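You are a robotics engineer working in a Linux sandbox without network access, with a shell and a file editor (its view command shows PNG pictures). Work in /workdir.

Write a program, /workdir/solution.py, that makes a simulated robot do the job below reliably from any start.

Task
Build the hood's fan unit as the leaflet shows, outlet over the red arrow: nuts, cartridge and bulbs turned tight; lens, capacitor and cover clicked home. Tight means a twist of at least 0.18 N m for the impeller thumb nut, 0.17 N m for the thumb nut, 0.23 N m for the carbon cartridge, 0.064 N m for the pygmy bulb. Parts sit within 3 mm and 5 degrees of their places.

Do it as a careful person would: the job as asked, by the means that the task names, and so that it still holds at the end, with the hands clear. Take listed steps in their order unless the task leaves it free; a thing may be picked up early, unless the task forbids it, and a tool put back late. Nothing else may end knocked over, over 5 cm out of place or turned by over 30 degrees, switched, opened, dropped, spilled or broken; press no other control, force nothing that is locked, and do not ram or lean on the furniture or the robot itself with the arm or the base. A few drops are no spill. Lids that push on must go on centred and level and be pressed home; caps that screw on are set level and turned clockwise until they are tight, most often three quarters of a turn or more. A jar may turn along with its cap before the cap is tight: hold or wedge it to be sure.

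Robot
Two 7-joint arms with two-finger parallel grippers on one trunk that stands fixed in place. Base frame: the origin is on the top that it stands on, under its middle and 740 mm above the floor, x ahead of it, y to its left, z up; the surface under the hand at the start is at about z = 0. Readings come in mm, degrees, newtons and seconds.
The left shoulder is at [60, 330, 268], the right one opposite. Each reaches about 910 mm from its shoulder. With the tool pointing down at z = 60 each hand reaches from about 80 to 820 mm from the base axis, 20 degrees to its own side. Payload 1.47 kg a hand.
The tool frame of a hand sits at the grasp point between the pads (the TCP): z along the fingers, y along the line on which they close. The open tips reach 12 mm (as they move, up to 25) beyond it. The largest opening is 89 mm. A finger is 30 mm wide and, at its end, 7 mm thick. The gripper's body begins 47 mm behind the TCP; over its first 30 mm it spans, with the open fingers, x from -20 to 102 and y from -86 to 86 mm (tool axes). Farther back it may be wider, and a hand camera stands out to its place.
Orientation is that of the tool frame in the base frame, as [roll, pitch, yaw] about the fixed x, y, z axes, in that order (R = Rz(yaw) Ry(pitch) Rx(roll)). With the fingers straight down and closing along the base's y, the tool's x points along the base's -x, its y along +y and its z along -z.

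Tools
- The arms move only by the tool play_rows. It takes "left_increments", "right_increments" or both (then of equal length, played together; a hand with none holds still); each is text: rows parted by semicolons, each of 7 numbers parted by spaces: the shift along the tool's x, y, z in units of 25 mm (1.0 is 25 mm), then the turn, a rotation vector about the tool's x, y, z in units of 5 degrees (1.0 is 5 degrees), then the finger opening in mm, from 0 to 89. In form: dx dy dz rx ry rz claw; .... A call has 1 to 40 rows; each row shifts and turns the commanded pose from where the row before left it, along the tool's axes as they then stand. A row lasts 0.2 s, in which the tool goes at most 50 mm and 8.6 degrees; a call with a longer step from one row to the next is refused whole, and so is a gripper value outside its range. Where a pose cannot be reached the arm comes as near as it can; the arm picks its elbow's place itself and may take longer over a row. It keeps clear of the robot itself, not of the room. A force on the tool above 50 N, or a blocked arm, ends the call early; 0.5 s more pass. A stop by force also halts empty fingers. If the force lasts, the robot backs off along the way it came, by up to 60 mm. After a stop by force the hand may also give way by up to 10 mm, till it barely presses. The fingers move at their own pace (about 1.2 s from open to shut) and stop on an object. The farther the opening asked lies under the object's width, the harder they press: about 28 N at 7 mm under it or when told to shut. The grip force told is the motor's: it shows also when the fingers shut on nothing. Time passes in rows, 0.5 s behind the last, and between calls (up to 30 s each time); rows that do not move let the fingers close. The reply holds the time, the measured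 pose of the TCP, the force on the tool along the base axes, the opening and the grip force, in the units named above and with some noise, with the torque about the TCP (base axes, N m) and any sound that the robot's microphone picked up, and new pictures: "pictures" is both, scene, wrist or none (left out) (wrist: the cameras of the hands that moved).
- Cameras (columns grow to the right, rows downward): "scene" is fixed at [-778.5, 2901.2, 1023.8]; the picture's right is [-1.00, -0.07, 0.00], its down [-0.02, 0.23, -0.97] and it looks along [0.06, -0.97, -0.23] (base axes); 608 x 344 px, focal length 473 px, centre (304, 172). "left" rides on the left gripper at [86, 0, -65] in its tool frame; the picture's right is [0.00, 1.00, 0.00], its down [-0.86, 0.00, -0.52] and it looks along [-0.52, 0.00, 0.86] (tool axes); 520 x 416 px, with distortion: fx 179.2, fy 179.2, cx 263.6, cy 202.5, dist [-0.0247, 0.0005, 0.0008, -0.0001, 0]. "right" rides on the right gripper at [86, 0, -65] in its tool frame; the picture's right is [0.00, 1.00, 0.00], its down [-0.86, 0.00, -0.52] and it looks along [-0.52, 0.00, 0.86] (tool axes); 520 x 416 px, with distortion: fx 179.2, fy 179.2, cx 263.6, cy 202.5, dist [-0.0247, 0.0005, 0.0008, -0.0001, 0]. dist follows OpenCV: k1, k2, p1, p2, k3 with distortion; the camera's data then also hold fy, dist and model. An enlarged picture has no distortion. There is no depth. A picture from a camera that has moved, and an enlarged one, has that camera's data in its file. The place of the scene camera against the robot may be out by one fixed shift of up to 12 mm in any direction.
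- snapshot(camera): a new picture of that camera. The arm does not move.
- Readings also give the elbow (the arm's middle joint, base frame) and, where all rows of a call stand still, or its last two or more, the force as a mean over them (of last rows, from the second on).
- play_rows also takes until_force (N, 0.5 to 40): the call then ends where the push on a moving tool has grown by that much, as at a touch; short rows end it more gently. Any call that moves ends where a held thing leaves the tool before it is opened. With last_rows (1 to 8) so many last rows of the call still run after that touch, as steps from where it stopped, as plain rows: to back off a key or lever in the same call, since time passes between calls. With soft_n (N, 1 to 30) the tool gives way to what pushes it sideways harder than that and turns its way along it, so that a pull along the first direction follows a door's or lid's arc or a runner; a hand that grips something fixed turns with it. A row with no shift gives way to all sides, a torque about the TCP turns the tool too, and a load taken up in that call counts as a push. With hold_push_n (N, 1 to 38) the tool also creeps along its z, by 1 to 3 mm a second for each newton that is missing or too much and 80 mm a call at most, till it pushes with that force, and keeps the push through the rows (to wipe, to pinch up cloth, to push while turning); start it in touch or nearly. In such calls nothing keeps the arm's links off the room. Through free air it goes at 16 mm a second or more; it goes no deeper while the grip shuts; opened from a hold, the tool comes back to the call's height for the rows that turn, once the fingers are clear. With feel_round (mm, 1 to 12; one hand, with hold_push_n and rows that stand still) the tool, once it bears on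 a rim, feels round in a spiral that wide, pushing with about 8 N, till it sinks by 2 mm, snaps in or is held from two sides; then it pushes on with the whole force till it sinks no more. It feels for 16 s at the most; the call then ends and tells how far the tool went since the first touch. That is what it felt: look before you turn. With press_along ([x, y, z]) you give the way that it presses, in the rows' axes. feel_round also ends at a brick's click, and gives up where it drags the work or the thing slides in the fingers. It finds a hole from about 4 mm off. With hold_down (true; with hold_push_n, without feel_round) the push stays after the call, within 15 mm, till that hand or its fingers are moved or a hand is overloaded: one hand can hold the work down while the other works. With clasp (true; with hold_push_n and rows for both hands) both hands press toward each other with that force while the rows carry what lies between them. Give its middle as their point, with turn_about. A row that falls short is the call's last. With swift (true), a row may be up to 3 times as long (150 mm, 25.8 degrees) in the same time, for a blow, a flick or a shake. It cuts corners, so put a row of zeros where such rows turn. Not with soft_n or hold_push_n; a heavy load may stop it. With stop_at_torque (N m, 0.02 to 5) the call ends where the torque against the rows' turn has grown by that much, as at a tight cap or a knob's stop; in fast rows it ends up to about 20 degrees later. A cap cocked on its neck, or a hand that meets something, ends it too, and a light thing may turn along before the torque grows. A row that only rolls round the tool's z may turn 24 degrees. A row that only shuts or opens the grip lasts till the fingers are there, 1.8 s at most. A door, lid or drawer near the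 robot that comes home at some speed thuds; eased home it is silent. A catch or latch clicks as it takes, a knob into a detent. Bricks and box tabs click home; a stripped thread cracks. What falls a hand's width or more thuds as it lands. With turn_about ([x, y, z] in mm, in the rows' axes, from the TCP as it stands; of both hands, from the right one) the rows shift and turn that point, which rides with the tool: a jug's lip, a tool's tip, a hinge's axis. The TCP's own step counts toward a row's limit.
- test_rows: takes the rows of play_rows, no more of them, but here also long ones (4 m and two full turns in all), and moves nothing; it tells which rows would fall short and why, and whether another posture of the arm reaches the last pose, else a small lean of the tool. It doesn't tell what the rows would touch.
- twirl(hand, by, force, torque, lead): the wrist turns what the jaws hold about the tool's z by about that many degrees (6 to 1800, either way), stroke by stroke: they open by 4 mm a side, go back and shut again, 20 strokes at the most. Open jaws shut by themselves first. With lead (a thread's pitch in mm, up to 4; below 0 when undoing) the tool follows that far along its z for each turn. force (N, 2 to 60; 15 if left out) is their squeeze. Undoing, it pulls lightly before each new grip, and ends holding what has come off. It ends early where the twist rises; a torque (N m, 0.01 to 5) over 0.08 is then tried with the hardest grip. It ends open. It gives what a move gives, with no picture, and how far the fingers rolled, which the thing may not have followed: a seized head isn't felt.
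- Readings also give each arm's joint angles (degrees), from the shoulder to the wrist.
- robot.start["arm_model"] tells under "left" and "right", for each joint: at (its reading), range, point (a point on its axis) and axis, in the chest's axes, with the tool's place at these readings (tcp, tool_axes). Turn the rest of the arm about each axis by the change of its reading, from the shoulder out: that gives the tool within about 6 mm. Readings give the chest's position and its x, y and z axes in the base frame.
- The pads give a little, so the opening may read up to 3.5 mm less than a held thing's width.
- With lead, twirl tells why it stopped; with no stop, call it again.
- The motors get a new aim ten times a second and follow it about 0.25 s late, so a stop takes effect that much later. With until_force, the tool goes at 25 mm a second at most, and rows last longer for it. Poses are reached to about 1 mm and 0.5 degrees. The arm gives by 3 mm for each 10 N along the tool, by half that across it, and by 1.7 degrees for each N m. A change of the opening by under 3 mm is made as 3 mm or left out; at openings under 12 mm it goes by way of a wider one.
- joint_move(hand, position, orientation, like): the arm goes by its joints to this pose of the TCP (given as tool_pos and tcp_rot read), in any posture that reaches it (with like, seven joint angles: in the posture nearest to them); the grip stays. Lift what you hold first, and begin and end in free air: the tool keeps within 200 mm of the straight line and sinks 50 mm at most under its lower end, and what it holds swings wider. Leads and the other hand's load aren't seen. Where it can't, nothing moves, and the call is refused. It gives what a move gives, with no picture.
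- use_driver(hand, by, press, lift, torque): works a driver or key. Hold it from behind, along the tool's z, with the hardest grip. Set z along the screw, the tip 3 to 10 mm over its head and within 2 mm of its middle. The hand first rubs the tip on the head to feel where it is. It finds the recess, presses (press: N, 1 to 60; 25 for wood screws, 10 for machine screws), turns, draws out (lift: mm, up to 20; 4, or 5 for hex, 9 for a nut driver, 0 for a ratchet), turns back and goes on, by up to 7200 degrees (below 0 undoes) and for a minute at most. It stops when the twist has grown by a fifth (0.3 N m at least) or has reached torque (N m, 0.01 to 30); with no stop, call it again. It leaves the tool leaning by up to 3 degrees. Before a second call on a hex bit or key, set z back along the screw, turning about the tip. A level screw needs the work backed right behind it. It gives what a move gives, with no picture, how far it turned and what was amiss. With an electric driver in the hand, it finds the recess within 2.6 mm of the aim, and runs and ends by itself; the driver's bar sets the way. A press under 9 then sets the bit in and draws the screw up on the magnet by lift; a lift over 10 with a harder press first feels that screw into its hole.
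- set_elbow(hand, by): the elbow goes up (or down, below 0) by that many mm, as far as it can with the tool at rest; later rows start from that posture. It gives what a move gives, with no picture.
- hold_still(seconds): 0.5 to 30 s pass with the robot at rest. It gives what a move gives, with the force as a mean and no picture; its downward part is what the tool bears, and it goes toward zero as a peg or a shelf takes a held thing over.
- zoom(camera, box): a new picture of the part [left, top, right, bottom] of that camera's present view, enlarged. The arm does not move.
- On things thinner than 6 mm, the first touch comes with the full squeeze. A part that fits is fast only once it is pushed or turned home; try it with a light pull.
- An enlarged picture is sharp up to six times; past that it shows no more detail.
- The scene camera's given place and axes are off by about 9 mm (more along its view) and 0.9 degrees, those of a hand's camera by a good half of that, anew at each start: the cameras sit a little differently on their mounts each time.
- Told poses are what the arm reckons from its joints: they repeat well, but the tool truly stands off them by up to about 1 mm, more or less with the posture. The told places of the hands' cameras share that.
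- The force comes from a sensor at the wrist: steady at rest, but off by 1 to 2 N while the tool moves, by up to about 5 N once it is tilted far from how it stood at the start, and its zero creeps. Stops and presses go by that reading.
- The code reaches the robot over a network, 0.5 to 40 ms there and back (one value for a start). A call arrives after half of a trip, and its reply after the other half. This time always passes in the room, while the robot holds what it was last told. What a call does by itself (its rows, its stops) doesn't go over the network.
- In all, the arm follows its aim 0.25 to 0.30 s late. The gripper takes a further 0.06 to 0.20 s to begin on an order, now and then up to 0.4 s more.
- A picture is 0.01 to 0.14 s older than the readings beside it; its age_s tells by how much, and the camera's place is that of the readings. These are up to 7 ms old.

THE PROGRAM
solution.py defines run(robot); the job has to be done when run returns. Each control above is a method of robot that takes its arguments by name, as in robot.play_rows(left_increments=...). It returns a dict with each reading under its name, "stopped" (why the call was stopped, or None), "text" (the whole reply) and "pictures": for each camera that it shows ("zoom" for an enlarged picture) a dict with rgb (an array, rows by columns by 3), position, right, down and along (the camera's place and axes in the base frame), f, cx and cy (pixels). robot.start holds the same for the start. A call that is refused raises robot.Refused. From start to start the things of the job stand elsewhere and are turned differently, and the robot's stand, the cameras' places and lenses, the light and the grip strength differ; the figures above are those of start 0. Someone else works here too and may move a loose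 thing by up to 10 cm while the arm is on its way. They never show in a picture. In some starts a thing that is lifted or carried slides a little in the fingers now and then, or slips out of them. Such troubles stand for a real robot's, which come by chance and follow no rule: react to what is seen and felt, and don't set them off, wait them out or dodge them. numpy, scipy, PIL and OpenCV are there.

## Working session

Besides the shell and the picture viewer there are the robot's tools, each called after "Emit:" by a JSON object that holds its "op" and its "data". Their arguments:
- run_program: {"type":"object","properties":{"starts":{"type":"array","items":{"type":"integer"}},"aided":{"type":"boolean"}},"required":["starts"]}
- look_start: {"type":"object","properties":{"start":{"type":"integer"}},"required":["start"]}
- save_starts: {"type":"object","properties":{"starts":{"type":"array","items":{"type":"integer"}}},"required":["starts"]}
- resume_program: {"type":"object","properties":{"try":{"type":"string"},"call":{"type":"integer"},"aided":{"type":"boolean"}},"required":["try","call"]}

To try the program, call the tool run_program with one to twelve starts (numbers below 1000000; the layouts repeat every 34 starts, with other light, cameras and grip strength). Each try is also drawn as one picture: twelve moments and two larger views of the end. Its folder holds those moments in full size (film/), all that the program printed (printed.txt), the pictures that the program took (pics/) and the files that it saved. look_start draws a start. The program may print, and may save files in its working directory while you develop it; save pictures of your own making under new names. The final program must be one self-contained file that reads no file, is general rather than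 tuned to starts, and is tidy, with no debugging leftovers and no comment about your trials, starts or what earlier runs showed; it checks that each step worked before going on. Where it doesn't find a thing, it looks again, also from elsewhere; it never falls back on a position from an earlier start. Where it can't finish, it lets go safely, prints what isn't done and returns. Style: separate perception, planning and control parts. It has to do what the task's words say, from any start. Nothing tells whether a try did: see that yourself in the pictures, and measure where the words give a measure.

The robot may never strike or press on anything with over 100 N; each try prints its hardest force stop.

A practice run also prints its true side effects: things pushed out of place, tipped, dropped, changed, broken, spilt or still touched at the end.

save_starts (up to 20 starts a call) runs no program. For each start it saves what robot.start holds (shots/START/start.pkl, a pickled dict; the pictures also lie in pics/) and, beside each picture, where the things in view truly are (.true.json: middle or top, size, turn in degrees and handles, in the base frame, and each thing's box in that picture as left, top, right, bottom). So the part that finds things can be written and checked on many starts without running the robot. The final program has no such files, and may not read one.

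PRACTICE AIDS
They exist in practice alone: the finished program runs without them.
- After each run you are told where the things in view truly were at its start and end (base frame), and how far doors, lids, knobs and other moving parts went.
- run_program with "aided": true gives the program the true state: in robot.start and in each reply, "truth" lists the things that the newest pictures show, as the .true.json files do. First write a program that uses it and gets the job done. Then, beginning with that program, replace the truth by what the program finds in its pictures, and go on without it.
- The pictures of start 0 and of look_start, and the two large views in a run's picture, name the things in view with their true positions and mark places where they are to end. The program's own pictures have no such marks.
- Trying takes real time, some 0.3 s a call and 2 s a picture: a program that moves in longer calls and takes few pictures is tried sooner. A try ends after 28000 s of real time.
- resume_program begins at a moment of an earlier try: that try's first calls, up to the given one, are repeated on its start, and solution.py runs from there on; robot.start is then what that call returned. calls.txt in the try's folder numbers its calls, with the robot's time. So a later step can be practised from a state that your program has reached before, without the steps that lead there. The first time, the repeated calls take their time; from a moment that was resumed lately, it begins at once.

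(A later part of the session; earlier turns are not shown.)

Emit:
{"op": "run_program", "data": {"starts": [125,134,102,113,119,126,131,133]}}

```text
start 125: the program ran to its end; ended at 347 s after 269 calls; force stops 0; side effects: none; picture: runs/034_start125/film.png
truly, at the start (base frame, mm): fan plate middle [293.0, 244.0, 60.0], turned -87.0 degrees; rubber grommet middle [344.0, 505.0, 5.0], turned 29.0 degrees; rubber grommet middle [219.0, 482.0, 5.0], turned 168.0 degrees; rubber grommet middle [70.0, 173.0, 5.0], turned -102.0 degrees; fan motor middle [76.0, 450.0, 30.0], turned 166.0 degrees; impeller middle [200.0, 659.0, 18.0], turned 96.0 degrees; fan housing middle [489.0, 550.0, 45.0], turned 107.0 degrees; fan guard middle [167.0, -38.0, 11.0], turned -175.0 degrees; impeller thumb nut middle [320.0, 700.0, 14.0], turned -112.0 degrees; thumb nut middle [536.0, -152.0, 9.0], turned -46.0 degrees; thumb nut middle [339.0, 7.0, 9.0], turned -174.0 degrees; carbon cartridge middle [429.0, -35.0, 20.0], turned -90.0 degrees; pygmy bulb middle [472.0, 384.0, 33.0], turned -94.0 degrees; pygmy bulb middle [472.0, 256.0, 13.0], turned -21.0 degrees; lamp lens middle [419.0, -145.0, 38.0], turned -90.0 degrees; capacitor middle [472.0, 128.0, 12.0], turned 100.0 degrees
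truly, at the end (base frame, mm): fan plate middle [293.0, 244.0, 60.0], turned -87.0 degrees; rubber grommet middle [355.0, 292.0, 17.0], turned 67.0 degrees; rubber grommet middle [298.0, 320.0, 17.0], turned 28.0 degrees; rubber grommet middle [474.0, -533.0, 95.0], turned -15.0 degrees; fan motor middle [76.0, 450.0, 30.0], turned 166.0 degrees; impeller middle [200.0, 659.0, 18.0], turned 96.0 degrees; fan housing middle [489.0, 550.0, 45.0], turned 107.0 degrees; fan guard middle [167.0, -38.0, 11.0], turned -175.0 degrees; impeller thumb nut middle [320.0, 700.0, 14.0], turned -112.0 degrees; thumb nut middle [536.0, -152.0, 9.0], turned -46.0 degrees; thumb nut middle [339.0, 7.0, 9.0], turned -174.0 degrees; carbon cartridge middle [429.0, -35.0, 20.0], turned -90.0 degrees; pygmy bulb middle [472.0, 384.0, 33.0], turned -94.0 degrees; pygmy bulb middle [472.0, 256.0, 13.0], turned -21.0 degrees; lamp lens middle [419.0, -145.0, 38.0], turned -90.0 degrees; capacitor middle [472.0, 128.0, 12.0], turned 100.0 degrees
30 320] no glide False
grommet 3: the right arm did not get through: out of reach
[234 323] test_rows (row 1: the arm would meet the robot's body; short by 42.0 mm and 0.0 degrees; another posture of the arm reaches the last pose)
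[234 323] no glide False
grommet 3: the right arm did not get through: out of reach
[238 326] test_rows (row 1: the arm would meet the robot's body; short by 42.0 mm and 0.0 degrees; another posture of the arm reaches the last pose)
[238 326] no glide False
grommet 3: the right arm did not get through: out of reach
[242 329] test_rows (row 1: the arm would meet the robot's body; short by 41.0 mm and 0.0 degrees; another posture of the arm reaches the last pose)
[242 329] no glide False
grommet 3: the right arm did not get through: out of reach
[246 332] test_rows (row 1: the arm would meet the robot's body; short by 42.0 mm and 0.0 degrees; another posture of the arm reaches the last pose)
[246 332] no glide False
grommet 3: the right arm did not get through: out of reach
[250 334] test_rows (row 1: the arm would meet the robot's body; short by 41.0 mm and 0.0 degrees; another posture of the arm reaches the last pose)
[250 334] no glide False
grommet 3: the right arm did not get through: out of reach
Giving up: the grommet 3 couldn't be fitted
[254 337] test_rows (row 1: the arm would meet the robot's body; short by 40.0 mm and 0.0 degrees; another posture of the arm reaches the last pose)
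[254 337] no glide False
While clearing away: the right arm did not get through: out of reach
[258 340] test_rows (row 1: the arm would meet the robot's body; short by 40.0 mm and 0.0 degrees; another posture of the arm reaches the last pose)
[258 340] no glide False
While clearing away: the right arm did not get through: out of reach
[261 343] test_rows (row 1: the arm would meet the robot's body; short by 37.0 mm and 0.0 degrees; another posture of the arm reaches the last pose)
[261 343] no glide False
[262 343] REFUSED joint_move was refused: it found no way there; nothing moved
[263 347] HEARD ['heard: thud']
[263 347] STOPPED stopped (right hand): the held thing left the tool; the commanded pose is now the measured one
While clearing away: the right arm was stopped: stopped (right hand): the held thing left the tool; the commanded pose is now the measured one
Not done: grommet 3, motor, impeller, impeller nut, housing, guard, thumb nut 1, thumb nut 2, cartridge, bulb 1, bulb 2, cover, capacitor, lens
[263 347] END real 580 cpu 83 mem 340

start 134: the program ran to its end; ended at 1341 s after 921 calls; force stops 0; side effects: none; picture: runs/034_start134/film.png
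truly, at the start (base frame, mm): fan plate middle [280.0, -232.0, 60.0], turned -1.0 degrees; rubber grommet middle [232.0, 291.0, 5.0], turned -180.0 degrees; rubber grommet middle [541.0, -11.0, 5.0], turned 67.0 degrees; rubber grommet middle [469.0, -105.0, 5.0], turned 148.0 degrees; fan motor middle [333.0, -20.0, 30.0], turned -123.0 degrees; impeller middle [257.0, 154.0, 18.0], turned -73.0 degrees; fan housing middle [534.0, 192.0, 45.0], turned 21.0 degrees; fan guard middle [503.0, -625.0, 11.0], turned 10.0 degrees; impeller thumb nut middle [302.0, 311.0, 14.0], turned -172.0 degrees; thumb nut middle [280.0, -467.0, 9.0], turned -149.0 degrees; thumb nut middle [333.0, -522.0, 9.0], turned 111.0 degrees; carbon cartridge middle [482.0, -443.0, 20.0], turned -85.0 degrees; pygmy bulb middle [499.0, -320.0, 13.0], turned -6.0 degrees; pygmy bulb middle [447.0, 3.0, 13.0], turned -8.0 degrees; lamp lens middle [86.0, -504.0, 25.0], turned -62.0 degrees; capacitor middle [202.0, -407.0, 12.0], turned 175.0 degrees
truly, at the end (base frame, mm): fan plate middle [281.0, -233.0, 60.0], turned -1.0 degrees; rubber grommet middle [267.0, -223.0, 17.0], turned 24.0 degrees; rubber grommet middle [204.0, -222.0, 17.0], turned 178.0 degrees; rubber grommet middle [236.0, -168.0, 17.0], turned -6.0 degrees; fan motor middle [237.0, -195.0, 51.0], turned -2.0 degrees; impeller middle [236.0, -205.0, 78.0], turned -23.0 degrees; fan housing middle [236.0, -199.0, 57.0], turned -1.0 degrees; fan guard middle [236.0, -206.0, 113.0], turned 179.0 degrees; impeller thumb nut middle [236.0, -204.0, 82.0], turned -32.0 degrees; thumb nut middle [147.0, -203.0, 115.0], turned -77.0 degrees; thumb nut middle [325.0, -206.0, 115.0], turned -101.0 degrees; carbon cartridge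 middle [236.0, -206.0, 126.0], turned 89.0 degrees; pygmy bulb middle [393.0, -242.0, 51.0], turned -151.0 degrees; pygmy bulb middle [394.0, -172.0, 51.0], turned -94.0 degrees; lamp lens middle [86.0, -504.0, 25.0], turned -62.0 degrees; capacitor middle [202.0, -407.0, 12.0], turned 175.0 degrees
1
[862 1308] turned 47.443 True 0.0 [0.8 0.1 1. ]
[863 1309] turned 2.7 True 0.09 [0.6 0.3 0.6]
[864 1310] turned 2.7 True 0.09 [0.1 0.1 0.7]
[865 1312] turned 2.8 True 0.11 [ 0.4 -0.1  0.6]
[866 1313] turned 2.9 True 0.12 [0.2 0.1 0.7]
[867 1314] turned 2.2 True 0.4 [0.5 0.1 0.7]
[870 1316] on guide 0.0 [0.04 0.4  1.62] 0.973 75
[870 1316] fitted bulb 2 True True [0.04 0.4  1.62]
[870 1316] #### SAVED before cover real 2580 cpu 126 mem 323
cover: there is no way to take the cover
[876 1320] confirm leaflet [ 1.35 -0.65] 0.733 86 None
[876 1320] confirm bulb holder [-0.03 -0.13] 0.996 255 0.0
[876 1320] confirm cover [-0.16 -0.21] 1.0 192 0.0
[876 1320] sighted []
[876 1320] sighted []
[876 1320] sighted []
cover: there is no way to take the cover
[882 1322] confirm leaflet [ 1.38 -0.67] 0.744 86 None
[882 1322] confirm bulb holder [0.1  0.04] 0.988 254 0.0
[882 1322] confirm cover [ 0.02 -0.01] 1.0 192 0.0
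[882 1322] sighted []
[882 1322] sighted []
[882 1322] sighted []
cover: there is no way to take the cover
[888 1325] confirm leaflet [ 1.55 -0.8 ] 0.733 86 None
[888 1325] confirm bulb holder [0.   0.01] 0.988 254 0.0
[888 1325] confirm cover [0.04 0.05] 1.0 192 0.0
[888 1325] sighted []
[888 1325] sighted []
[888 1325] sighted []
cover: there is no way to take the cover
[894 1327] confirm leaflet [ 1.51 -0.8 ] 0.721 86 None
[894 1327] confirm bulb holder [ 0.   -0.02] 0.984 254 0.0
[894 1327] confirm cover [ 0.01 -0.  ] 1.0 192 0.0
[894 1327] sighted []
[894 1327] sighted []
[894 1327] sighted []
cover: there is no way to take the cover
[900 1330] confirm leaflet [ 1.49 -0.77] 0.709 86 None
[900 1330] confirm bulb holder [-0.  0.] 0.996 254 0.011
[900 1330] confirm cover [ 0.02 -0.01] 1.0 192 0.0
[900 1330] sighted []
[900 1330] sighted []
[900 1330] sighted []
cover: there is no way to take the cover
[906 1332] confirm leaflet [ 1.51 -0.82] 0.721 86 None
[906 1332] confirm bulb holder [0.01 0.01] 0.992 254 0.011
[906 1332] confirm cover [-0.01  0.04] 0.995 192 0.0
[906 1332] sighted []
[906 1332] sighted []
[906 1332] sighted []
cover: there is no way to take the cover
[912 1334] confirm leaflet [ 1.42 -0.77] 0.721 86 None
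[912 1334] confirm bulb holder [-0.01 -0.  ] 0.984 254 0.011
[912 1334] confirm cover [-0.02 -0.02] 1.0 192 0.0
[912 1334] sighted []
[912 1334] sighted []
[912 1334] sighted []
cover: there is no way to take the cover
Giving up: the cover couldn't be fitted
Not done: cover, capacitor, lens
[913 1340] END real 2614 cpu 137 mem 323

start 102: the program ran to its end; ended at 828 s after 529 calls; force stops 0; side effects: none; picture: runs/034_start102/film.png
truly, at the start (base frame, mm): fan plate middle [321.0, 269.0, 60.0], turned 1.0 degrees; rubber grommet middle [245.0, 531.0, 5.0], turned 72.0 degrees; rubber grommet middle [222.0, 667.0, 5.0], turned -94.0 degrees; rubber grommet middle [376.0, 815.0, 5.0], turned -57.0 degrees; fan motor middle [322.0, 507.0, 30.0], turned 9.0 degrees; impeller middle [127.0, 575.0, 18.0], turned -86.0 degrees; fan housing middle [524.0, 665.0, 45.0], turned -110.0 degrees; fan guard middle [304.0, 10.0, 11.0], turned -90.0 degrees; impeller thumb nut middle [258.0, 585.0, 14.0], turned -91.0 degrees; thumb nut middle [272.0, -199.0, 9.0], turned 161.0 degrees; carbon cartridge middle [467.0, 43.0, 20.0], turned -88.0 degrees; pygmy bulb middle [538.0, 344.0, 33.0], turned -100.0 degrees; pygmy bulb middle [427.0, 454.0, 13.0], turned 0.0 degrees; lamp lens middle [483.0, -139.0, 25.0], turned -114.0 degrees; capacitor middle [629.0, 2.0, 12.0], turned 85.0 degrees; terminal cover middle [527.0, 212.0, 11.0], turned 155.0 degrees
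truly, at the end (base frame, mm): fan plate middle [321.0, 269.0, 60.0], turned 1.0 degrees; rubber grommet middle [275.0, 332.0, 17.0], turned 1.0 degrees; rubber grommet middle [245.0, 277.0, 17.0], turned -158.0 degrees; rubber grommet middle [308.0, 278.0, 17.0], turned 22.0 degrees; fan motor middle [276.0, 305.0, 51.0], turned -1.0 degrees; impeller middle [276.0, 295.0, 78.0], turned 164.0 degrees; fan housing middle [277.0, 297.0, 57.0], turned -3.0 degrees; fan guard middle [290.0, 120.0, 28.0], turned -131.0 degrees; impeller thumb nut middle [276.0, 296.0, 82.0], turned -150.0 degrees; carbon cartridge middle [467.0, 43.0, 20.0], turned -88.0 degrees; pygmy bulb middle [538.0, 344.0, 33.0], turned -100.0 degrees; pygmy bulb middle [427.0, 454.0, 13.0], turned 0.0 degrees; lamp lens middle [483.0, -139.0, 25.0], turned -114.0 degrees; capacitor middle [629.0, 2.0, 12.0], turned 85.0 degrees; terminal cover middle [527.0, 212.0, 11.0], turned 155.0 degrees
27 671] == guard right 9 8.482 0.028 True
[430 680] confirm guard [-1.59  1.52] 0.463 242 0.0
[432 684] confirm guard [-0.33  0.06] 0.349 241 0.0
guard: the guard isn't where it was
[438 691] confirm cartridge [-0.05 -0.27] 0.89 363 0.007
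[438 691] confirm guard [ 1.65 -1.7 ] 0.655 220 0.0
[438 691] sighted []
[438 691] sighted []
[438 691] sighted []
[438 691] == guard right 9 8.092 0.028 True
[441 700] confirm guard [-1.69  1.76] 0.455 242 0.0
[444 704] confirm guard [-0.64 -0.11] 0.361 241 0.0
guard: the fingers were stopped above the guard
[448 709] REFUSED joint_move was refused: it found no way there; nothing moved
[450 716] no glide True
[457 724] confirm cartridge [-0.84  0.68] 0.957 116 None
[457 724] confirm guard [-0.56  0.13] 0.861 216 0.0
[457 724] sighted []
[457 724] sighted []
[457 724] sighted []
[457 724] == guard left 10 8.033 4.243 True
[460 730] confirm guard [-0.24 -0.4 ] 0.488 248 0.0
[463 734] confirm guard [-0.13  0.02] 0.462 249 0.0
guard: the fingers were stopped above the guard
[468 744] no glide True
[468 744] REFUSED joint_move was refused: it found no way there; nothing moved
[476 752] confirm cartridge [0. 0.] 0.0 0 None
[476 752] confirm guard [ 2.16 -0.74] 0.652 227 0.0
[476 752] sighted []
[476 752] sighted []
[476 752] sighted []
[476 752] == guard left 11 7.746 4.243 True
[477 762] no glide True
[481 769] confirm guard [-1.4  -1.37] 0.505 109 0.0
[484 774] confirm guard [-0.05 -0.07] 0.478 115 0.017
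guard: the fingers were stopped above the guard
[492 780] confirm cartridge [-1.1  0.2] 0.912 362 0.0
[492 780] confirm guard [-0.02  0.14] 0.745 220 0.0
[492 780] sighted []
[492 780] sighted []
[492 780] sighted []
[492 780] == guard left 9 5.751 1.625 True
[495 789] confirm guard [-1.12  2.81] 0.562 242 0.0
[497 792] confirm guard [-0.49  0.01] 0.477 241 0.0
guard: the fingers were stopped above the guard
[505 798] confirm cartridge [0.25 0.16] 0.955 357 0.0
[505 798] confirm guard [-0.63 -2.61] 0.866 216 0.0
[505 798] sighted []
[505 798] sighted []
[505 798] sighted []
[505 798] == guard right 10 7.568 4.243 True
[506 806] no glide True
[510 815] confirm guard [1.26 0.44] 0.443 246 0.0
[513 820] confirm guard [-0.25  0.  ] 0.331 248 0.0
guard: the guard isn't where it was
Giving up: the guard couldn't be fitted
[515 822] REFUSED joint_move was refused: it found no way there; nothing moved
Not done: guard, thumb nut 1, thumb nut 2, cartridge, bulb 1, bulb 2, cover, capacitor, lens
[517 828] END real 1314 cpu 112 mem 318

start 113: the program ran to its end; ended at 1310 s after 827 calls; force stops 0; side effects: none; picture: runs/034_start113/film.png
truly, at the start (base frame, mm): fan plate middle [323.0, -228.0, 60.0], turned -95.0 degrees; rubber grommet middle [185.0, -28.0, 5.0], turned 140.0 degrees; rubber grommet middle [287.0, 164.0, 5.0], turned 7.0 degrees; fan motor middle [289.0, 49.0, 30.0], turned -91.0 degrees; impeller middle [377.0, 182.0, 18.0], turned -88.0 degrees; fan housing middle [556.0, 134.0, 45.0], turned -97.0 degrees; fan guard middle [142.0, -556.0, 11.0], turned -52.0 degrees; impeller thumb nut middle [513.0, 275.0, 14.0], turned 58.0 degrees; thumb nut middle [497.0, -695.0, 9.0], turned 90.0 degrees; thumb nut middle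 [425.0, -714.0, 9.0], turned -73.0 degrees; carbon cartridge middle [410.0, -482.0, 20.0], turned 179.0 degrees; pygmy bulb middle [420.0, 27.0, 13.0], turned 104.0 degrees; pygmy bulb middle [523.0, -207.0, 13.0], turned -69.0 degrees; lamp lens middle [380.0, -616.0, 25.0], turned 89.0 degrees; capacitor middle [545.0, -526.0, 12.0], turned 11.0 degrees; terminal cover middle [363.0, 14.0, 11.0], turned 84.0 degrees
truly, at the end (base frame, mm): fan plate middle [323.0, -228.0, 60.0], turned -95.0 degrees; rubber grommet middle [391.0, -189.0, 17.0], turned 163.0 degrees; rubber grommet middle [334.0, -215.0, 17.0], turned -36.0 degrees; fan motor middle [350.0, -193.0, 51.0], turned 144.0 degrees; impeller middle [355.0, -186.0, 78.0], turned 162.0 degrees; fan housing middle [362.0, -187.0, 57.0], turned -94.0 degrees; fan guard middle [356.0, -186.0, 113.0], turned -95.0 degrees; impeller thumb nut middle [355.0, -185.0, 82.0], turned 113.0 degrees; thumb nut middle [362.0, -97.0, 115.0], turned 9.0 degrees; thumb nut middle [348.0, -274.0, 115.0], turned 11.0 degrees; carbon cartridge middle [356.0, -186.0, 126.0], turned -5.0 degrees; pygmy bulb middle [307.0, -339.0, 51.0], turned 132.0 degrees; pygmy bulb middle [377.0, -345.0, 51.0], turned 126.0 degrees; lamp lens middle [342.0, -342.0, 50.0], turned 86.0 degrees; capacitor middle [231.0, -250.0, 38.0], turned 130.0 degrees; terminal cover middle [241.0, -131.0, 23.0], turned -95.0 degrees

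[728 1127] confirm capacitor [-0.35  0.59] 0.769 147 0.009
[728 1127] ends capacitor [np.float32(1.1329432), np.float32(1.4018035)] 1.0
[728 1127] == capacitor right 6 2.278 3.79 True
[731 1134] confirm capacitor [ 0.68 -0.55] 0.89 145 0.052
[733 1138] confirm capacitor [-0.75 -0.02] 0.979 144 0.052
[735 1141] gripped [ 0.69 -0.06  0.51] 24.9 24.8 26.7 [-0.5 -0.7 -0.6]
[736 1141] confirm capacitor [-1.09 -0.53] 0.726 62 0.061
[740 1150] in hand [ 0.58 -0.02 -0.08] [ 0.15 -0.12  0.19] 0.871 62
[741 1150] plate [ 1.25 -0.03 -0.79] [0.   0.   0.28] 0.813 1369
[744 1155] pushed 3 [-0.12  0.12 -0.1 ] [0.2 0.8 1.5]
[749 1166] no glide True
[749 1166] REFUSED joint_move was refused: it found no way there; nothing moved
[756 1181] HEARD ['heard: snap']
[756 1181] pressed 30.0 [ 0.36 -2.13  0.51] [-3.3 10.9 27.4] False
[759 1184] on guide 0 [-0.58  0.52  1.62] 0.972 106
[759 1184] fitted capacitor True True [-0.58  0.52  1.62]
[759 1184] #### SAVED before lens real 2228 cpu 120 mem 315
[761 1186] REFUSED joint_move was refused: it found no way there; nothing moved
[763 1192] no glide True
[767 1197] confirm lens [ 0.36 -0.01] 0.864 676 0.0
[767 1197] ends lens [np.float32(0.39647484), np.float32(0.56230927)] -0.698
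[770 1202] confirm lens [-0.19  1.29] 0.849 639 0.014
[770 1202] ends lens [np.float32(0.4808011), np.float32(0.4346738)] -1.698
[770 1202] == lens right 19 1.041 1.066 False
[773 1228] confirm lens [-2.61 -0.29] 0.527 671 0.0
[775 1231] confirm lens [-2.55  1.48] 0.928 516 0.0
[779 1237] gripped [ 0.31 -0.31 -0.29] 76.0 76 23.0 [-0.5 -1.1 -0.6]
[780 1237] confirm lens [-4.99  0.84] 0.532 366 0.0
[784 1248] in hand [-0.13 -0.18 -1.2 ] [ 0.16  1.5  -0.55] 0.773 388
[786 1252] set down -2.198
[788 1254] == lens right 17 3.087 3.021 True
[791 1264] confirm lens [-0.33  1.32] 0.663 332 0.0
[793 1267] confirm lens [0.21 0.14] 0.522 391 0.0
[795 1270] gripped [-0.43 -0.71 -0.05] 49.9 50 22.6 [-0.4  0.2 -0.8]
[796 1270] confirm lens [-0.06  0.24] 0.456 395 0.0
[800 1278] in hand [-0.76 -0.11  0.12] [-1.62  1.76 -1.24] 0.897 379
[801 1278] plate [0.5  0.75 0.49] [0.   0.   0.13] 0.86 2200
[804 1288] pushed 3 [0.16 0.53 6.37] [-0.2 -0.8 -2.4]
[805 1290] pushed 8 [-0.04 -0.17  0.77] [ 0.8 -2.4 -1.3]
[813 1303] HEARD ['heard: snap']
[813 1303] pressed 30.0 [ 0.62 -0.76 -1.06] [-1.6 -0.9  0.7] True
[816 1306] on guide 0 [-0.3   0.09 -0.32] 1.039 331
[816 1306] fitted lens True True [-0.3   0.09 -0.32]
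The fan unit is built.
[819 1310] END real 2380 cpu 149 mem 315

start 119: the program ran to its end; ended at 1336 s after 815 calls; force stops 0; side effects: none; picture: runs/034_start119/film.png
truly, at the start (base frame, mm): fan plate middle [316.0, 191.0, 60.0], turned -93.0 degrees; rubber grommet middle [220.0, 408.0, 5.0], turned -82.0 degrees; rubber grommet middle [108.0, 209.0, 5.0], turned -81.0 degrees; rubber grommet middle [245.0, 513.0, 5.0], turned -16.0 degrees; fan motor middle [135.0, 447.0, 30.0], turned 81.0 degrees; impeller middle [237.0, 669.0, 18.0], turned 120.0 degrees; fan housing middle [499.0, 498.0, 45.0], turned -88.0 degrees; fan guard middle [185.0, -72.0, 11.0], turned -175.0 degrees; impeller thumb nut middle [460.0, 635.0, 14.0], turned 175.0 degrees; thumb nut middle [181.0, -220.0, 9.0], turned -166.0 degrees; thumb nut middle [413.0, -160.0, 9.0], turned -27.0 degrees; carbon cartridge middle [387.0, -55.0, 20.0], turned -87.0 degrees; pygmy bulb middle [524.0, 357.0, 13.0], turned -25.0 degrees; pygmy bulb middle [357.0, 399.0, 13.0], turned -4.0 degrees; lamp lens middle [624.0, -231.0, 25.0], turned -57.0 degrees; capacitor middle [520.0, 24.0, 12.0], turned -42.0 degrees
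truly, at the end (base frame, mm): fan plate middle [315.0, 191.0, 60.0], turned -92.0 degrees; rubber grommet middle [382.0, 234.0, 17.0], turned -80.0 degrees; rubber grommet middle [329.0, 268.0, 17.0], turned -165.0 degrees; rubber grommet middle [325.0, 204.0, 17.0], turned -17.0 degrees; fan motor middle [341.0, 243.0, 51.0], turned 26.0 degrees; impeller middle [346.0, 235.0, 78.0], turned 68.0 degrees; fan housing middle [352.0, 234.0, 57.0], turned -92.0 degrees; fan guard middle [345.0, 236.0, 113.0], turned 88.0 degrees; impeller thumb nut middle [345.0, 235.0, 82.0], turned -96.0 degrees; thumb nut middle [342.0, 146.0, 115.0], turned -48.0 degrees; thumb nut middle [348.0, 324.0, 115.0], turned -94.0 degrees; carbon cartridge middle [345.0, 236.0, 126.0], turned -2.0 degrees; pygmy bulb middle [374.0, 77.0, 51.0], turned 169.0 degrees; pygmy bulb middle [304.0, 80.0, 51.0], turned 133.0 degrees; lamp lens middle [339.0, 78.0, 50.0], turned 88.0 degrees; capacitor middle [224.0, 165.0, 38.0], turned -152.0 degrees
loat32(0.051526308), np.float32(1.360847)] -1.0
[721 1161] == capacitor right 6 6.447 2.863 True
[724 1170] no glide True
[728 1177] confirm capacitor [1.79 0.1 ] 0.807 145 0.078
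[730 1180] confirm capacitor [-0.72  0.69] 0.861 144 0.052
[732 1184] gripped [ 0.99 -0.51 -0.09] 24.7 24.8 27.6 [ 0.6 -0.1 -0.3]
[733 1184] confirm capacitor [-0.86  0.4 ] 0.812 64 0.01
[737 1191] in hand [1.36 0.22 0.15] [-0.16  0.02  0.53] 0.969 65
[738 1191] plate [-0.22  0.02  0.93] [ 0.    0.   -0.41] 0.912 1841
[740 1196] pushed 3 [0.3  0.62 0.3 ] [0.2 0.3 0.7]
[747 1214] HEARD ['heard: snap']
[747 1214] pressed 30.0 [-1.21 -0.18  0.93] [-0.5 -0.6  1.1] True
[750 1217] on guide 0 [-0.06 -0.14  0.64] 0.97 101
[750 1217] fitted capacitor True True [-0.06 -0.14  0.64]
[750 1217] #### SAVED before lens real 2275 cpu 127 mem 325
[753 1225] confirm lens [-2.71  0.54] 0.915 676 0.0
[753 1225] ends lens [np.float32(0.37817717), np.float32(0.5262852)] 0.476
[756 1228] confirm lens [0.27 0.09] 0.997 642 0.0
[756 1228] ends lens [np.float32(0.37624502), np.float32(0.5333886)] 1.066
[756 1228] == lens right 12 2.468 1.021 False
[759 1255] confirm lens [-0.6 -0.6] 0.811 643 0.007
[761 1258] confirm lens [ 0.2  -0.29] 0.842 676 0.0
[763 1261] gripped [ 0.24  0.26 -0.12] 76.0 76 23.0 [0.  0.3 0.8]
[764 1261] confirm lens [ 0.29 -0.34] 0.875 637 0.0
[768 1267] in hand [ 0.42 -0.12 -1.19] [-0.13 -0.36 -0.11] 0.992 606
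[771 1272] set down 0.188
[773 1275] == lens right 10 3.112 3.07 True
[776 1279] confirm lens [ 3.56 -1.91] 0.718 442 0.007
[779 1283] confirm lens [ 0.13 -0.46] 0.588 497 0.0
[781 1286] gripped [-0.56  0.07  0.24] 50.5 50 24.3 [0.1 0.  0.8]
[782 1286] confirm lens [1.67 0.84] 0.699 601 0.0
[786 1293] in hand [ 0.86 -0.45 -0.11] [-0.06 -0.22 -0.38] 0.779 599
[787 1293] plate [ 0.55  0.14 -0.18] [ 0.    0.   -0.09] 0.851 2649
[790 1303] pushed 3 [-1.85 -1.    8.37] [ 0.6 -0.2  0.7]
[791 1304] pushed 8 [-1.45 -0.8   8.07] [ 0.7 -0.8  0.5]
[792 1308] STOPPED stopped in row 3 (right hand): it sank and bears again, or is held from two sides; the commanded pose is now the measured one
[793 1308] pushed 8 [-0.25  0.8  -0.33] [-0.3 -1.9  5.3]
[802 1326] HEARD ['heard: snap']
[802 1326] pressed 30.0 [-0.34  1.57 -0.3 ] [-0.1 -0.5  0.9] True
[805 1329] on guide 0 [-0.17  0.43 -0.13] 0.939 369
[805 1329] fitted lens True True [-0.17  0.43 -0.13]
[807 1330] REFUSED joint_move was refused: it found no way there; nothing moved
The fan unit is built.
[809 1336] END real 2424 cpu 155 mem 325

start 126: the program ran to its end; ended at 1343 s after 849 calls; force stops 0; side effects: none; picture: runs/034_start126/film.png
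truly, at the start (base frame, mm): fan plate middle [292.0, -204.0, 60.0], turned -84.0 degrees; rubber grommet middle [107.0, -77.0, 5.0], turned -38.0 degrees; rubber grommet middle [96.0, -17.0, 5.0], turned 160.0 degrees; rubber grommet middle [305.0, 170.0, 5.0], turned -51.0 degrees; fan motor middle [321.0, 29.0, 30.0], turned -99.0 degrees; impeller middle [142.0, 133.0, 18.0], turned -77.0 degrees; fan housing middle [468.0, 87.0, 45.0], turned -94.0 degrees; fan guard middle [260.0, -486.0, 11.0], turned -9.0 degrees; impeller thumb nut middle [225.0, 265.0, 14.0], turned -28.0 degrees; thumb nut middle [229.0, -694.0, 9.0], turned -123.0 degrees; thumb nut middle [197.0, -620.0, 9.0], turned -161.0 degrees; carbon cartridge middle [478.0, -459.0, 20.0], turned -97.0 degrees; pygmy bulb middle [507.0, -53.0, 13.0], turned 12.0 degrees; pygmy bulb middle [521.0, -148.0, 33.0], turned -90.0 degrees; lamp lens middle [498.0, -636.0, 25.0], turned 3.0 degrees; capacitor middle [500.0, -340.0, 12.0], turned -172.0 degrees
truly, at the end (base frame, mm): fan plate middle [292.0, -204.0, 60.0], turned -84.0 degrees; rubber grommet middle [352.0, -152.0, 17.0], turned 105.0 degrees; rubber grommet middle [294.0, -127.0, 17.0], turned 65.0 degrees; rubber grommet middle [300.0, -190.0, 17.0], turned -131.0 degrees; fan motor middle [310.0, -149.0, 51.0], turned 35.0 degrees; impeller middle [316.0, -156.0, 78.0], turned -23.0 degrees; fan housing middle [322.0, -155.0, 57.0], turned -83.0 degrees; fan guard middle [315.0, -156.0, 113.0], turned 96.0 degrees; impeller thumb nut middle [315.0, -156.0, 82.0], turned 161.0 degrees; thumb nut middle [325.0, -245.0, 115.0], turned -75.0 degrees; thumb nut middle [306.0, -68.0, 115.0], turned 78.0 degrees; carbon cartridge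 middle [315.0, -156.0, 126.0], turned 6.0 degrees; pygmy bulb middle [367.0, -309.0, 51.0], turned 123.0 degrees; pygmy bulb middle [297.0, -316.0, 51.0], turned -173.0 degrees; lamp lens middle [332.0, -312.0, 50.0], turned 97.0 degrees; capacitor middle [206.0, -244.0, 38.0], turned 127.0 degrees
8
[752 1165] confirm capacitor [0.78 0.01] 0.882 144 0.052
[754 1168] gripped [-0.64  0.13 -0.49] 24.8 24.8 23.4 [ 0.1 -0.8  0.8]
[755 1168] confirm capacitor [0.71 0.12] 0.935 62 0.0
[759 1177] in hand [-0.21  0.25  0.41] [-0.51 -2.89  0.02] 0.886 70
[760 1177] plate [-1.01  0.89 -0.16] [-0.    0.   -0.06] 0.845 1204
[763 1182] pushed 3 [ 0.41  0.44 -0.91] [1.3 0.2 2.3]
[768 1194] no glide True
[774 1209] HEARD ['heard: snap']
[774 1209] pressed 30.0 [ 0.35 -1.83  0.35] [-2.2 10.2 24.3] False
[777 1212] on guide 0 [1.16 1.42 0.33] 0.925 107
[777 1212] fitted capacitor True True [1.16 1.42 0.33]
[777 1212] #### SAVED before lens real 2427 cpu 129 mem 311
[779 1214] REFUSED joint_move was refused: it found no way there; nothing moved
[781 1220] no glide True
[785 1224] confirm lens [-0.49 -1.1 ] 0.666 667 0.0
[785 1224] ends lens [np.float32(0.3782668), np.float32(0.48655605)] -0.021
[788 1227] confirm lens [ 0.36 -0.13] 0.822 676 0.0
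[788 1227] ends lens [np.float32(0.37914085), np.float32(0.48544312)] -0.068
[791 1229] confirm lens [-0.41 -0.06] 0.844 676 0.0
[791 1229] ends lens [np.float32(0.3687787), np.float32(0.49006653)] 0.073
[791 1229] == lens right 12 1.037 1.015 False
[794 1255] confirm lens [0.63 0.35] 0.783 640 0.007
[796 1258] confirm lens [-0.16  0.21] 0.641 676 0.007
[798 1262] gripped [0.52 0.48 0.38] 76.0 76 22.6 [-1.4 -0.6  0.3]
[799 1262] confirm lens [0.2  0.06] 0.639 607 0.0
[803 1269] in hand [ 0.45  0.49 -0.63] [-0.84 -1.04  0.06] 0.904 605
[807 1275] set down 0.883
[809 1278] == lens right 23 3.097 3.026 True
[812 1283] confirm lens [-0.99 -1.27] 0.759 339 0.0
[816 1288] confirm lens [ 0.16 -0.35] 0.578 408 0.0
[818 1291] gripped [-0.3   0.13  0.38] 50.0 50 23.6 [-0.4  0.6  1.4]
[819 1291] confirm lens [-0.37  0.61] 0.516 398 0.0
[823 1299] in hand [-1.02  0.19 -0.03] [ 1.33 -0.13  0.71] 0.778 413
[824 1299] plate [0.46 0.11 1.12] [ 0.   -0.    0.15] 0.821 1825
[827 1309] pushed 3 [0.65 0.13 6.01] [-1.7  2.1  2.2]
[828 1310] pushed 8 [ 1.15 -0.17  5.21] [-1.1  1.9  1.4]
[829 1320] STOPPED stopped in row 3 (right hand): it sank and bears again, or is held from two sides; the commanded pose is now the measured one
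[830 1321] pushed 8 [ 2.05 -0.57 -0.49] [-3.4  0.8  8. ]
[837 1335] HEARD ['heard: snap']
[837 1335] pressed 30.0 [ 0.42  0.32 -0.71] [-1.3 -0.1  2.1] True
[840 1337] on guide 0 [-0.7  -0.9  -0.94] 1.068 342
[840 1337] fitted lens True True [-0.7  -0.9  -0.94]
The fan unit is built.
[843 1343] END real 2572 cpu 156 mem 311

start 131: the program ran to its end; ended at 1632 s after 1021 calls; force stops 0; side effects: none; picture: runs/034_start131/film.png
truly, at the start (base frame, mm): fan plate middle [254.0, -219.0, 60.0], turned -93.0 degrees; rubber grommet middle [459.0, 240.0, 5.0], turned -54.0 degrees; rubber grommet middle [230.0, 111.0, 5.0], turned -90.0 degrees; rubber grommet middle [241.0, 8.0, 5.0], turned 22.0 degrees; fan motor middle [325.0, -1.0, 30.0], turned -96.0 degrees; impeller middle [253.0, 235.0, 18.0], turned 35.0 degrees; fan housing middle [474.0, 75.0, 45.0], turned -90.0 degrees; fan guard middle [206.0, -495.0, 11.0], turned -3.0 degrees; impeller thumb nut middle [596.0, 38.0, 14.0], turned 34.0 degrees; thumb nut middle [500.0, -463.0, 9.0], turned 22.0 degrees; thumb nut middle [302.0, -635.0, 9.0], turned -64.0 degrees; carbon cartridge middle [582.0, -593.0, 20.0], turned -122.0 degrees; pygmy bulb middle [459.0, -72.0, 13.0], turned -32.0 degrees; pygmy bulb middle [450.0, -256.0, 13.0], turned 88.0 degrees; lamp lens middle [108.0, -656.0, 25.0], turned -92.0 degrees; capacitor middle [513.0, -361.0, 12.0], turned -55.0 degrees
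truly, at the end (base frame, mm): fan plate middle [254.0, -220.0, 60.0], turned -93.0 degrees; rubber grommet middle [266.0, -207.0, 17.0], turned -36.0 degrees; rubber grommet middle [268.0, -144.0, 17.0], turned 135.0 degrees; rubber grommet middle [321.0, -179.0, 17.0], turned -165.0 degrees; fan motor middle [294.0, -177.0, 51.0], turned -94.0 degrees; impeller middle [285.0, -176.0, 78.0], turned 132.0 degrees; fan housing middle [291.0, -177.0, 57.0], turned -93.0 degrees; fan guard middle [285.0, -177.0, 113.0], turned 87.0 degrees; impeller thumb nut middle [285.0, -176.0, 82.0], turned 161.0 degrees; thumb nut middle [289.0, -87.0, 115.0], turned 67.0 degrees; thumb nut middle [280.0, -265.0, 115.0], turned -150.0 degrees; carbon cartridge middle [285.0, -177.0, 126.0], turned 165.0 degrees; pygmy bulb middle [241.0, -331.0, 51.0], turned 88.0 degrees; pygmy bulb middle [311.0, -335.0, 51.0], turned 161.0 degrees; lamp lens middle [108.0, -656.0, 25.0], turned -92.0 degrees; capacitor middle [513.0, -361.0, 12.0], turned -55.0 degrees
26 1504] sighted []
[926 1504] == cover left 13 1.027 1.262 True
[927 1510] no glide True
[931 1522] confirm cover [ 1.31 -4.09] 0.484 184 0.0
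[934 1526] confirm cover [-0.15 -0.47] 0.366 183 0.782
cover: the cover isn't where it was
[936 1528] REFUSED joint_move was refused: it found no way there; nothing moved
[938 1536] no glide True
[945 1543] confirm leaflet [ 1.69 -2.21] 0.761 134 None
[945 1543] confirm capacitor [-0.09 -0.03] 0.967 120 0.0
[945 1543] confirm bulb holder [ 0.34 -0.75] 0.981 363 0.111
[945 1543] confirm cover [-1.04  3.42] 0.917 192 0.0
[945 1543] sighted []
[945 1543] sighted []
[945 1543] sighted []
[945 1543] == cover left 13 1.028 1.262 True
[946 1549] no glide True
[946 1549] REFUSED joint_move was refused: it found no way there; nothing moved
[951 1557] confirm cover [ 1.05 -2.75] 0.457 184 0.0
[955 1562] confirm cover [ 0.13 -1.03] 0.481 183 0.774
cover: the cover isn't where it was
[957 1564] REFUSED joint_move was refused: it found no way there; nothing moved
[959 1571] no glide True
[966 1576] confirm leaflet [-0.45  1.19] 0.773 141 None
[966 1576] confirm capacitor [ 0.26 -0.12] 1.0 112 0.0
[966 1576] confirm bulb holder [-0.07  0.61] 0.983 360 0.111
[966 1576] confirm cover [-1.06  3.28] 1.0 192 0.015
[966 1576] sighted []
[966 1576] sighted []
[966 1576] sighted []
[966 1576] == cover left 13 1.027 1.262 True
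[967 1581] no glide True
[967 1581] REFUSED joint_move was refused: it found no way there; nothing moved
[972 1589] confirm cover [ 0.81 -3.17] 0.514 185 0.0
[975 1594] confirm cover [ 0.15 -1.72] 0.443 183 0.782
cover: the cover isn't where it was
[977 1596] REFUSED joint_move was refused: it found no way there; nothing moved
[979 1602] no glide True
[986 1606] confirm leaflet [-0.54  1.89] 0.757 140 None
[986 1606] confirm capacitor [-0.1   0.04] 1.0 111 0.0
[986 1606] confirm bulb holder [-0.2   0.08] 0.986 359 0.105
[986 1606] confirm cover [-1.02  3.22] 1.0 190 0.023
[986 1606] sighted []
[986 1606] sighted []
[986 1606] sighted []
[986 1606] == cover left 13 1.027 1.262 True
[987 1612] no glide True
[987 1612] REFUSED joint_move was refused: it found no way there; nothing moved
[992 1620] confirm cover [ 1.1  -3.69] 0.418 184 0.0
[994 1623] confirm cover [ 0.26 -0.67] 0.448 183 0.774
cover: the cover isn't where it was
Giving up: the cover couldn't be fitted
[996 1625] REFUSED joint_move was refused: it found no way there; nothing moved
Not done: cover, capacitor, lens
[998 1632] END real 3010 cpu 139 mem 318

start 133: the program ran to its end; ended at 1270 s after 771 calls; force stops 0; side effects: none; picture: runs/034_start133/film.png
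truly, at the start (base frame, mm): fan plate middle [322.0, 288.0, 60.0], turned -88.0 degrees; rubber grommet middle [488.0, 469.0, 5.0], turned -101.0 degrees; rubber grommet middle [167.0, 480.0, 5.0], turned 151.0 degrees; rubber grommet middle [292.0, 555.0, 5.0], turned 85.0 degrees; fan motor middle [70.0, 444.0, 30.0], turned -107.0 degrees; impeller middle [287.0, 652.0, 18.0], turned -97.0 degrees; fan housing middle [525.0, 656.0, 45.0], turned 106.0 degrees; fan guard middle [187.0, 11.0, 11.0], turned 166.0 degrees; impeller thumb nut middle [245.0, 486.0, 14.0], turned 52.0 degrees; thumb nut middle [349.0, 48.0, 9.0], turned 131.0 degrees; thumb nut middle [403.0, -133.0, 9.0], turned -132.0 degrees; carbon cartridge middle [484.0, 45.0, 20.0], turned -90.0 degrees; pygmy bulb middle [322.0, 482.0, 13.0], turned -12.0 degrees; pygmy bulb middle [484.0, 298.0, 13.0], turned 92.0 degrees; lamp lens middle [570.0, -177.0, 25.0], turned -89.0 degrees; capacitor middle [525.0, 152.0, 12.0], turned 90.0 degrees
truly, at the end (base frame, mm): fan plate middle [322.0, 288.0, 60.0], turned -88.0 degrees; rubber grommet middle [385.0, 334.0, 17.0], turned -39.0 degrees; rubber grommet middle [331.0, 301.0, 17.0], turned 138.0 degrees; rubber grommet middle [330.0, 365.0, 17.0], turned 11.0 degrees; impeller middle [349.0, 334.0, 78.0], turned 24.0 degrees; fan housing middle [356.0, 334.0, 57.0], turned -88.0 degrees; fan guard middle [349.0, 334.0, 113.0], turned -88.0 degrees; impeller thumb nut middle [349.0, 333.0, 82.0], turned -138.0 degrees; thumb nut middle [346.0, 423.0, 115.0], turned 21.0 degrees; thumb nut middle [351.0, 245.0, 115.0], turned -45.0 degrees; carbon cartridge middle [349.0, 334.0, 126.0], turned 2.0 degrees; pygmy bulb middle [319.0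, 176.0, 51.0], turned 135.0 degrees; pygmy bulb middle [389.0, 178.0, 51.0], turned 179.0 degrees; lamp lens middle [354.0, 177.0, 50.0], turned 92.0 degrees; capacitor middle [233.0, 255.0, 38.0], turned -102.0 degrees; terminal cover middle [229.0, 375.0, 23.0], turned 91.0 degrees
02  0.6 ] [ 0.4 -1.2  4.3] True
[673 1080] on guide 0 [-1.15  0.09  1.02] 0.989 174
[673 1080] fitted cover True True [-1.15  0.09  1.02]
[673 1080] #### SAVED before capacitor real 2138 cpu 123 mem 317
[676 1085] confirm capacitor [-3.21 -3.12] 0.687 147 0.0
[676 1085] ends capacitor [np.float32(1.3495533), np.float32(1.4113483)] 1.0
[676 1085] == capacitor left 6 1.273 1.973 True
[679 1092] confirm capacitor [ 0.37 -0.38] 0.793 145 0.052
[682 1096] confirm capacitor [ 0.33 -1.27] 0.867 143 0.052
[687 1103] gripped [ 0.36  0.56 -0.39] 24.8 24.8 27.4 [ 0.5 -0.3  1.5]
[688 1103] confirm capacitor [ 0.26 -0.22] 0.934 61 0.061
[692 1110] in hand [ 0.61 -0.08  0.33] [ 0.   -0.03 -0.29] 0.968 62
[693 1110] plate [-0.33 -1.02  1.28] [-0.   -0.    0.09] 0.751 1585
[697 1116] pushed 3 [-0.11  0.23 -0.72] [-0.7 -1.3  3.2]
[702 1128] no glide True
[702 1128] REFUSED joint_move was refused: it found no way there; nothing moved
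[709 1142] HEARD ['heard: snap']
[709 1142] pressed 30.0 [ 0.55  1.46 -0.43] [ -3.7 -10.3  24.8] False
[712 1145] on guide 0 [-0.12 -0.94 -0.82] 0.871 101
[712 1145] fitted capacitor True True [-0.12 -0.94 -0.82]
[712 1145] #### SAVED before lens real 2202 cpu 128 mem 317
[715 1149] confirm lens [-1.4  -0.16] 1.009 657 0.0
[715 1149] ends lens [np.float32(0.3980193), np.float32(0.41004562)] -1.0
[715 1149] == lens left 12 1.183 1.051 False
[718 1178] no glide True
[722 1188] confirm lens [0.36 2.12] 0.608 643 0.0
[725 1192] confirm lens [-0.29  0.56] 0.554 676 0.0
[727 1196] gripped [-0.07 -0.96  0.68] 76.0 76 22.4 [ 0.7 -0.3  1.9]
[728 1196] confirm lens [ 0.19 -0.21] 0.569 607 0.0
[732 1205] in hand [ 3.05 -0.54  2.85] [-0.9  -3.6  -0.36] 0.99 622
[734 1209] set down 0.907
[736 1212] == lens left 17 3.103 3.025 True
[739 1216] confirm lens [-1.1  -0.96] 0.675 338 0.0
[742 1221] confirm lens [0.34 0.22] 0.6 400 0.0
[744 1224] gripped [-0.03 -0.91  0.15] 50.4 50 23.6 [ 1.  -0.1  1.9]
[745 1224] confirm lens [-0.3  -0.03] 0.527 402 0.0
[749 1232] in hand [-0.39 -0.26  1.7 ] [-0.87  1.81 -0.78] 0.781 391
[750 1232] plate [-0.94  0.05 -0.46] [-0.   -0.    0.13] 0.798 2278
[753 1242] pushed 3 [-0.22 -0.33  6.05] [ 0.8 -0.8  0.9]
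[754 1244] pushed 8 [-0.02 -0.73 -0.15] [ 0.6 -3.1  2.8]
[763 1261] HEARD ['heard: snap']
[763 1261] pressed 30.0 [ 0.04 -0.4  -0.93] [-0.6 -0.4  3.4] True
[766 1264] on guide 0 [-0.51 -0.56 -1.61] 1.135 342
[766 1264] fitted lens True True [-0.51 -0.56 -1.61]
The fan unit is built.
[769 1270] END real 2349 cpu 156 mem 317
```

```bash
cd /workdir; cat dev/pr.sh; sed -n 1,400p runs/034_start125/printed.txt | cut -c1-220 | grep -n -A60 "SAVED before grommet 3" | head -80; grep -n -i "slid\|room" runs/034_start125/printed.txt | head
```

```text
#!/bin/bash
sed -e 's/\(right\|left\) joints allow a turn about the tool.s z of: \[[^]]*\]//' -e 's/the commanded pose .*\(got\|one\)//' -e 's/(\(right\|left\) hand)//' -e 's/  */ /g' -e 's/the force on the tool changed by as much as was asked/FORCE/' /workdir/runs/$1/printed.txt | cut -c1-${2:-230}
53:[188 248] #### SAVED before grommet 3 real 444 cpu 61 mem 340
54-[188 248] == grommet 3 right 0 0.003 0.025 True
55-[191 258] no glide True
56-[191 258] REFUSED joint_move was refused: it found no way there; nothing moved
57-[196 267] confirm grommet [1.88 2.17] 1.0 84 0.007
58-[198 270] confirm grommet [-0.31  0.17] 0.012 84 1.0
59-grommet 3: the grommet isn't where it was
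60-[200 273] REFUSED joint_move was refused: it found no way there; nothing moved
61-[203 280] test_rows (row 24: the arm would meet the robot's body; short by 9.0 mm and 2.0 degrees; another posture of the arm reaches the last pose)
62-[203 280] no glide False
63-[210 288] confirm grommet [0.   0.22] 0.014 69 1.0
64-[210 288] sighted []
65-[210 288] sighted []
66-[210 288] sighted [('grommet', 0.91, 114.0, 251.0)]
67-[210 288] == grommet 3 right 5 10.372 6.191 True
68-[213 300] no glide True
69-[213 300] REFUSED joint_move was refused: it found no way there; nothing moved
70-[218 309] confirm grommet [ 1.74 -0.06] 0.941 85 0.007
71-[221 314] confirm grommet [-0.42  1.09] 0.965 85 0.075
72-[223 317] gripped [ 0.75 -0.5   0.32] 14.7 17.8 15.0 [0.  0.  0.5]
73-[224 317] confirm grommet [0.17 1.44] 0.913 46 0.075
74-[226 318] test_rows (row 1: the arm would meet the robot's body; short by 42.0 mm and 0.0 degrees; another posture of the arm reaches the last pose)
75-[226 318] no glide False
76-grommet 3: the right arm did not get through: out of reach
77-[230 320] test_rows (row 1: the arm would meet the robot's body; short by 40.0 mm and 0.0 degrees; another posture of the arm reaches the last pose)
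78-[230 320] no glide False
79-grommet 3: the right arm did not get through: out of reach
80-[234 323] test_rows (row 1: the arm would meet the robot's body; short by 42.0 mm and 0.0 degrees; another posture of the arm reaches the last pose)
81-[234 323] no glide False
82-grommet 3: the right arm did not get through: out of reach
83-[238 326] test_rows (row 1: the arm would meet the robot's body; short by 42.0 mm and 0.0 degrees; another posture of the arm reaches the last pose)
84-[238 326] no glide False
85-grommet 3: the right arm did not get through: out of reach
86-[242 329] test_rows (row 1: the arm would meet the robot's body; short by 41.0 mm and 0.0 degrees; another posture of the arm reaches the last pose)
87-[242 329] no glide False
88-grommet 3: the right arm did not get through: out of reach
89-[246 332] test_rows (row 1: the arm would meet the robot's body; short by 42.0 mm and 0.0 degrees; another posture of the arm reaches the last pose)
90-[246 332] no glide False
91-grommet 3: the right arm did not get through: out of reach
92-[250 334] test_rows (row 1: the arm would meet the robot's body; short by 41.0 mm and 0.0 degrees; another posture of the arm reaches the last pose)
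93-[250 334] no glide False
94-grommet 3: the right arm did not get through: out of reach
95-Giving up: the grommet 3 couldn't be fitted
96-[254 337] test_rows (row 1: the arm would meet the robot's body; short by 40.0 mm and 0.0 degrees; another posture of the arm reaches the last pose)
97-[254 337] no glide False
98-While clearing away: the right arm did not get through: out of reach
99-[258 340] test_rows (row 1: the arm would meet the robot's body; short by 40.0 mm and 0.0 degrees; another posture of the arm reaches the last pose)
100-[258 340] no glide False
101-While clearing away: the right arm did not get through: out of reach
102-[261 343] test_rows (row 1: the arm would meet the robot's body; short by 37.0 mm and 0.0 degrees; another posture of the arm reaches the last pose)
103-[261 343] no glide False
104-[262 343] REFUSED joint_move was refused: it found no way there; nothing moved
105-[263 347] HEARD ['heard: thud']
106-[263 347] STOPPED stopped (right hand): the held thing left the tool; the commanded pose is now the measured one
107-While clearing away: the right arm was stopped: stopped (right hand): the held thing left the tool; the commanded pose is now the measured one
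108-Not done: grommet 3, motor, impeller, impeller nut, housing, guard, thumb nut 1, thumb nut 2, cartridge, bulb 1, bulb 2, cover, capacitor, lens
109-[263 347] END real 580 cpu 83 mem 340
9:[95 115] slid [-0.26  0.31 -0.71] [-0.1  0.2  0.4] 42.3
```

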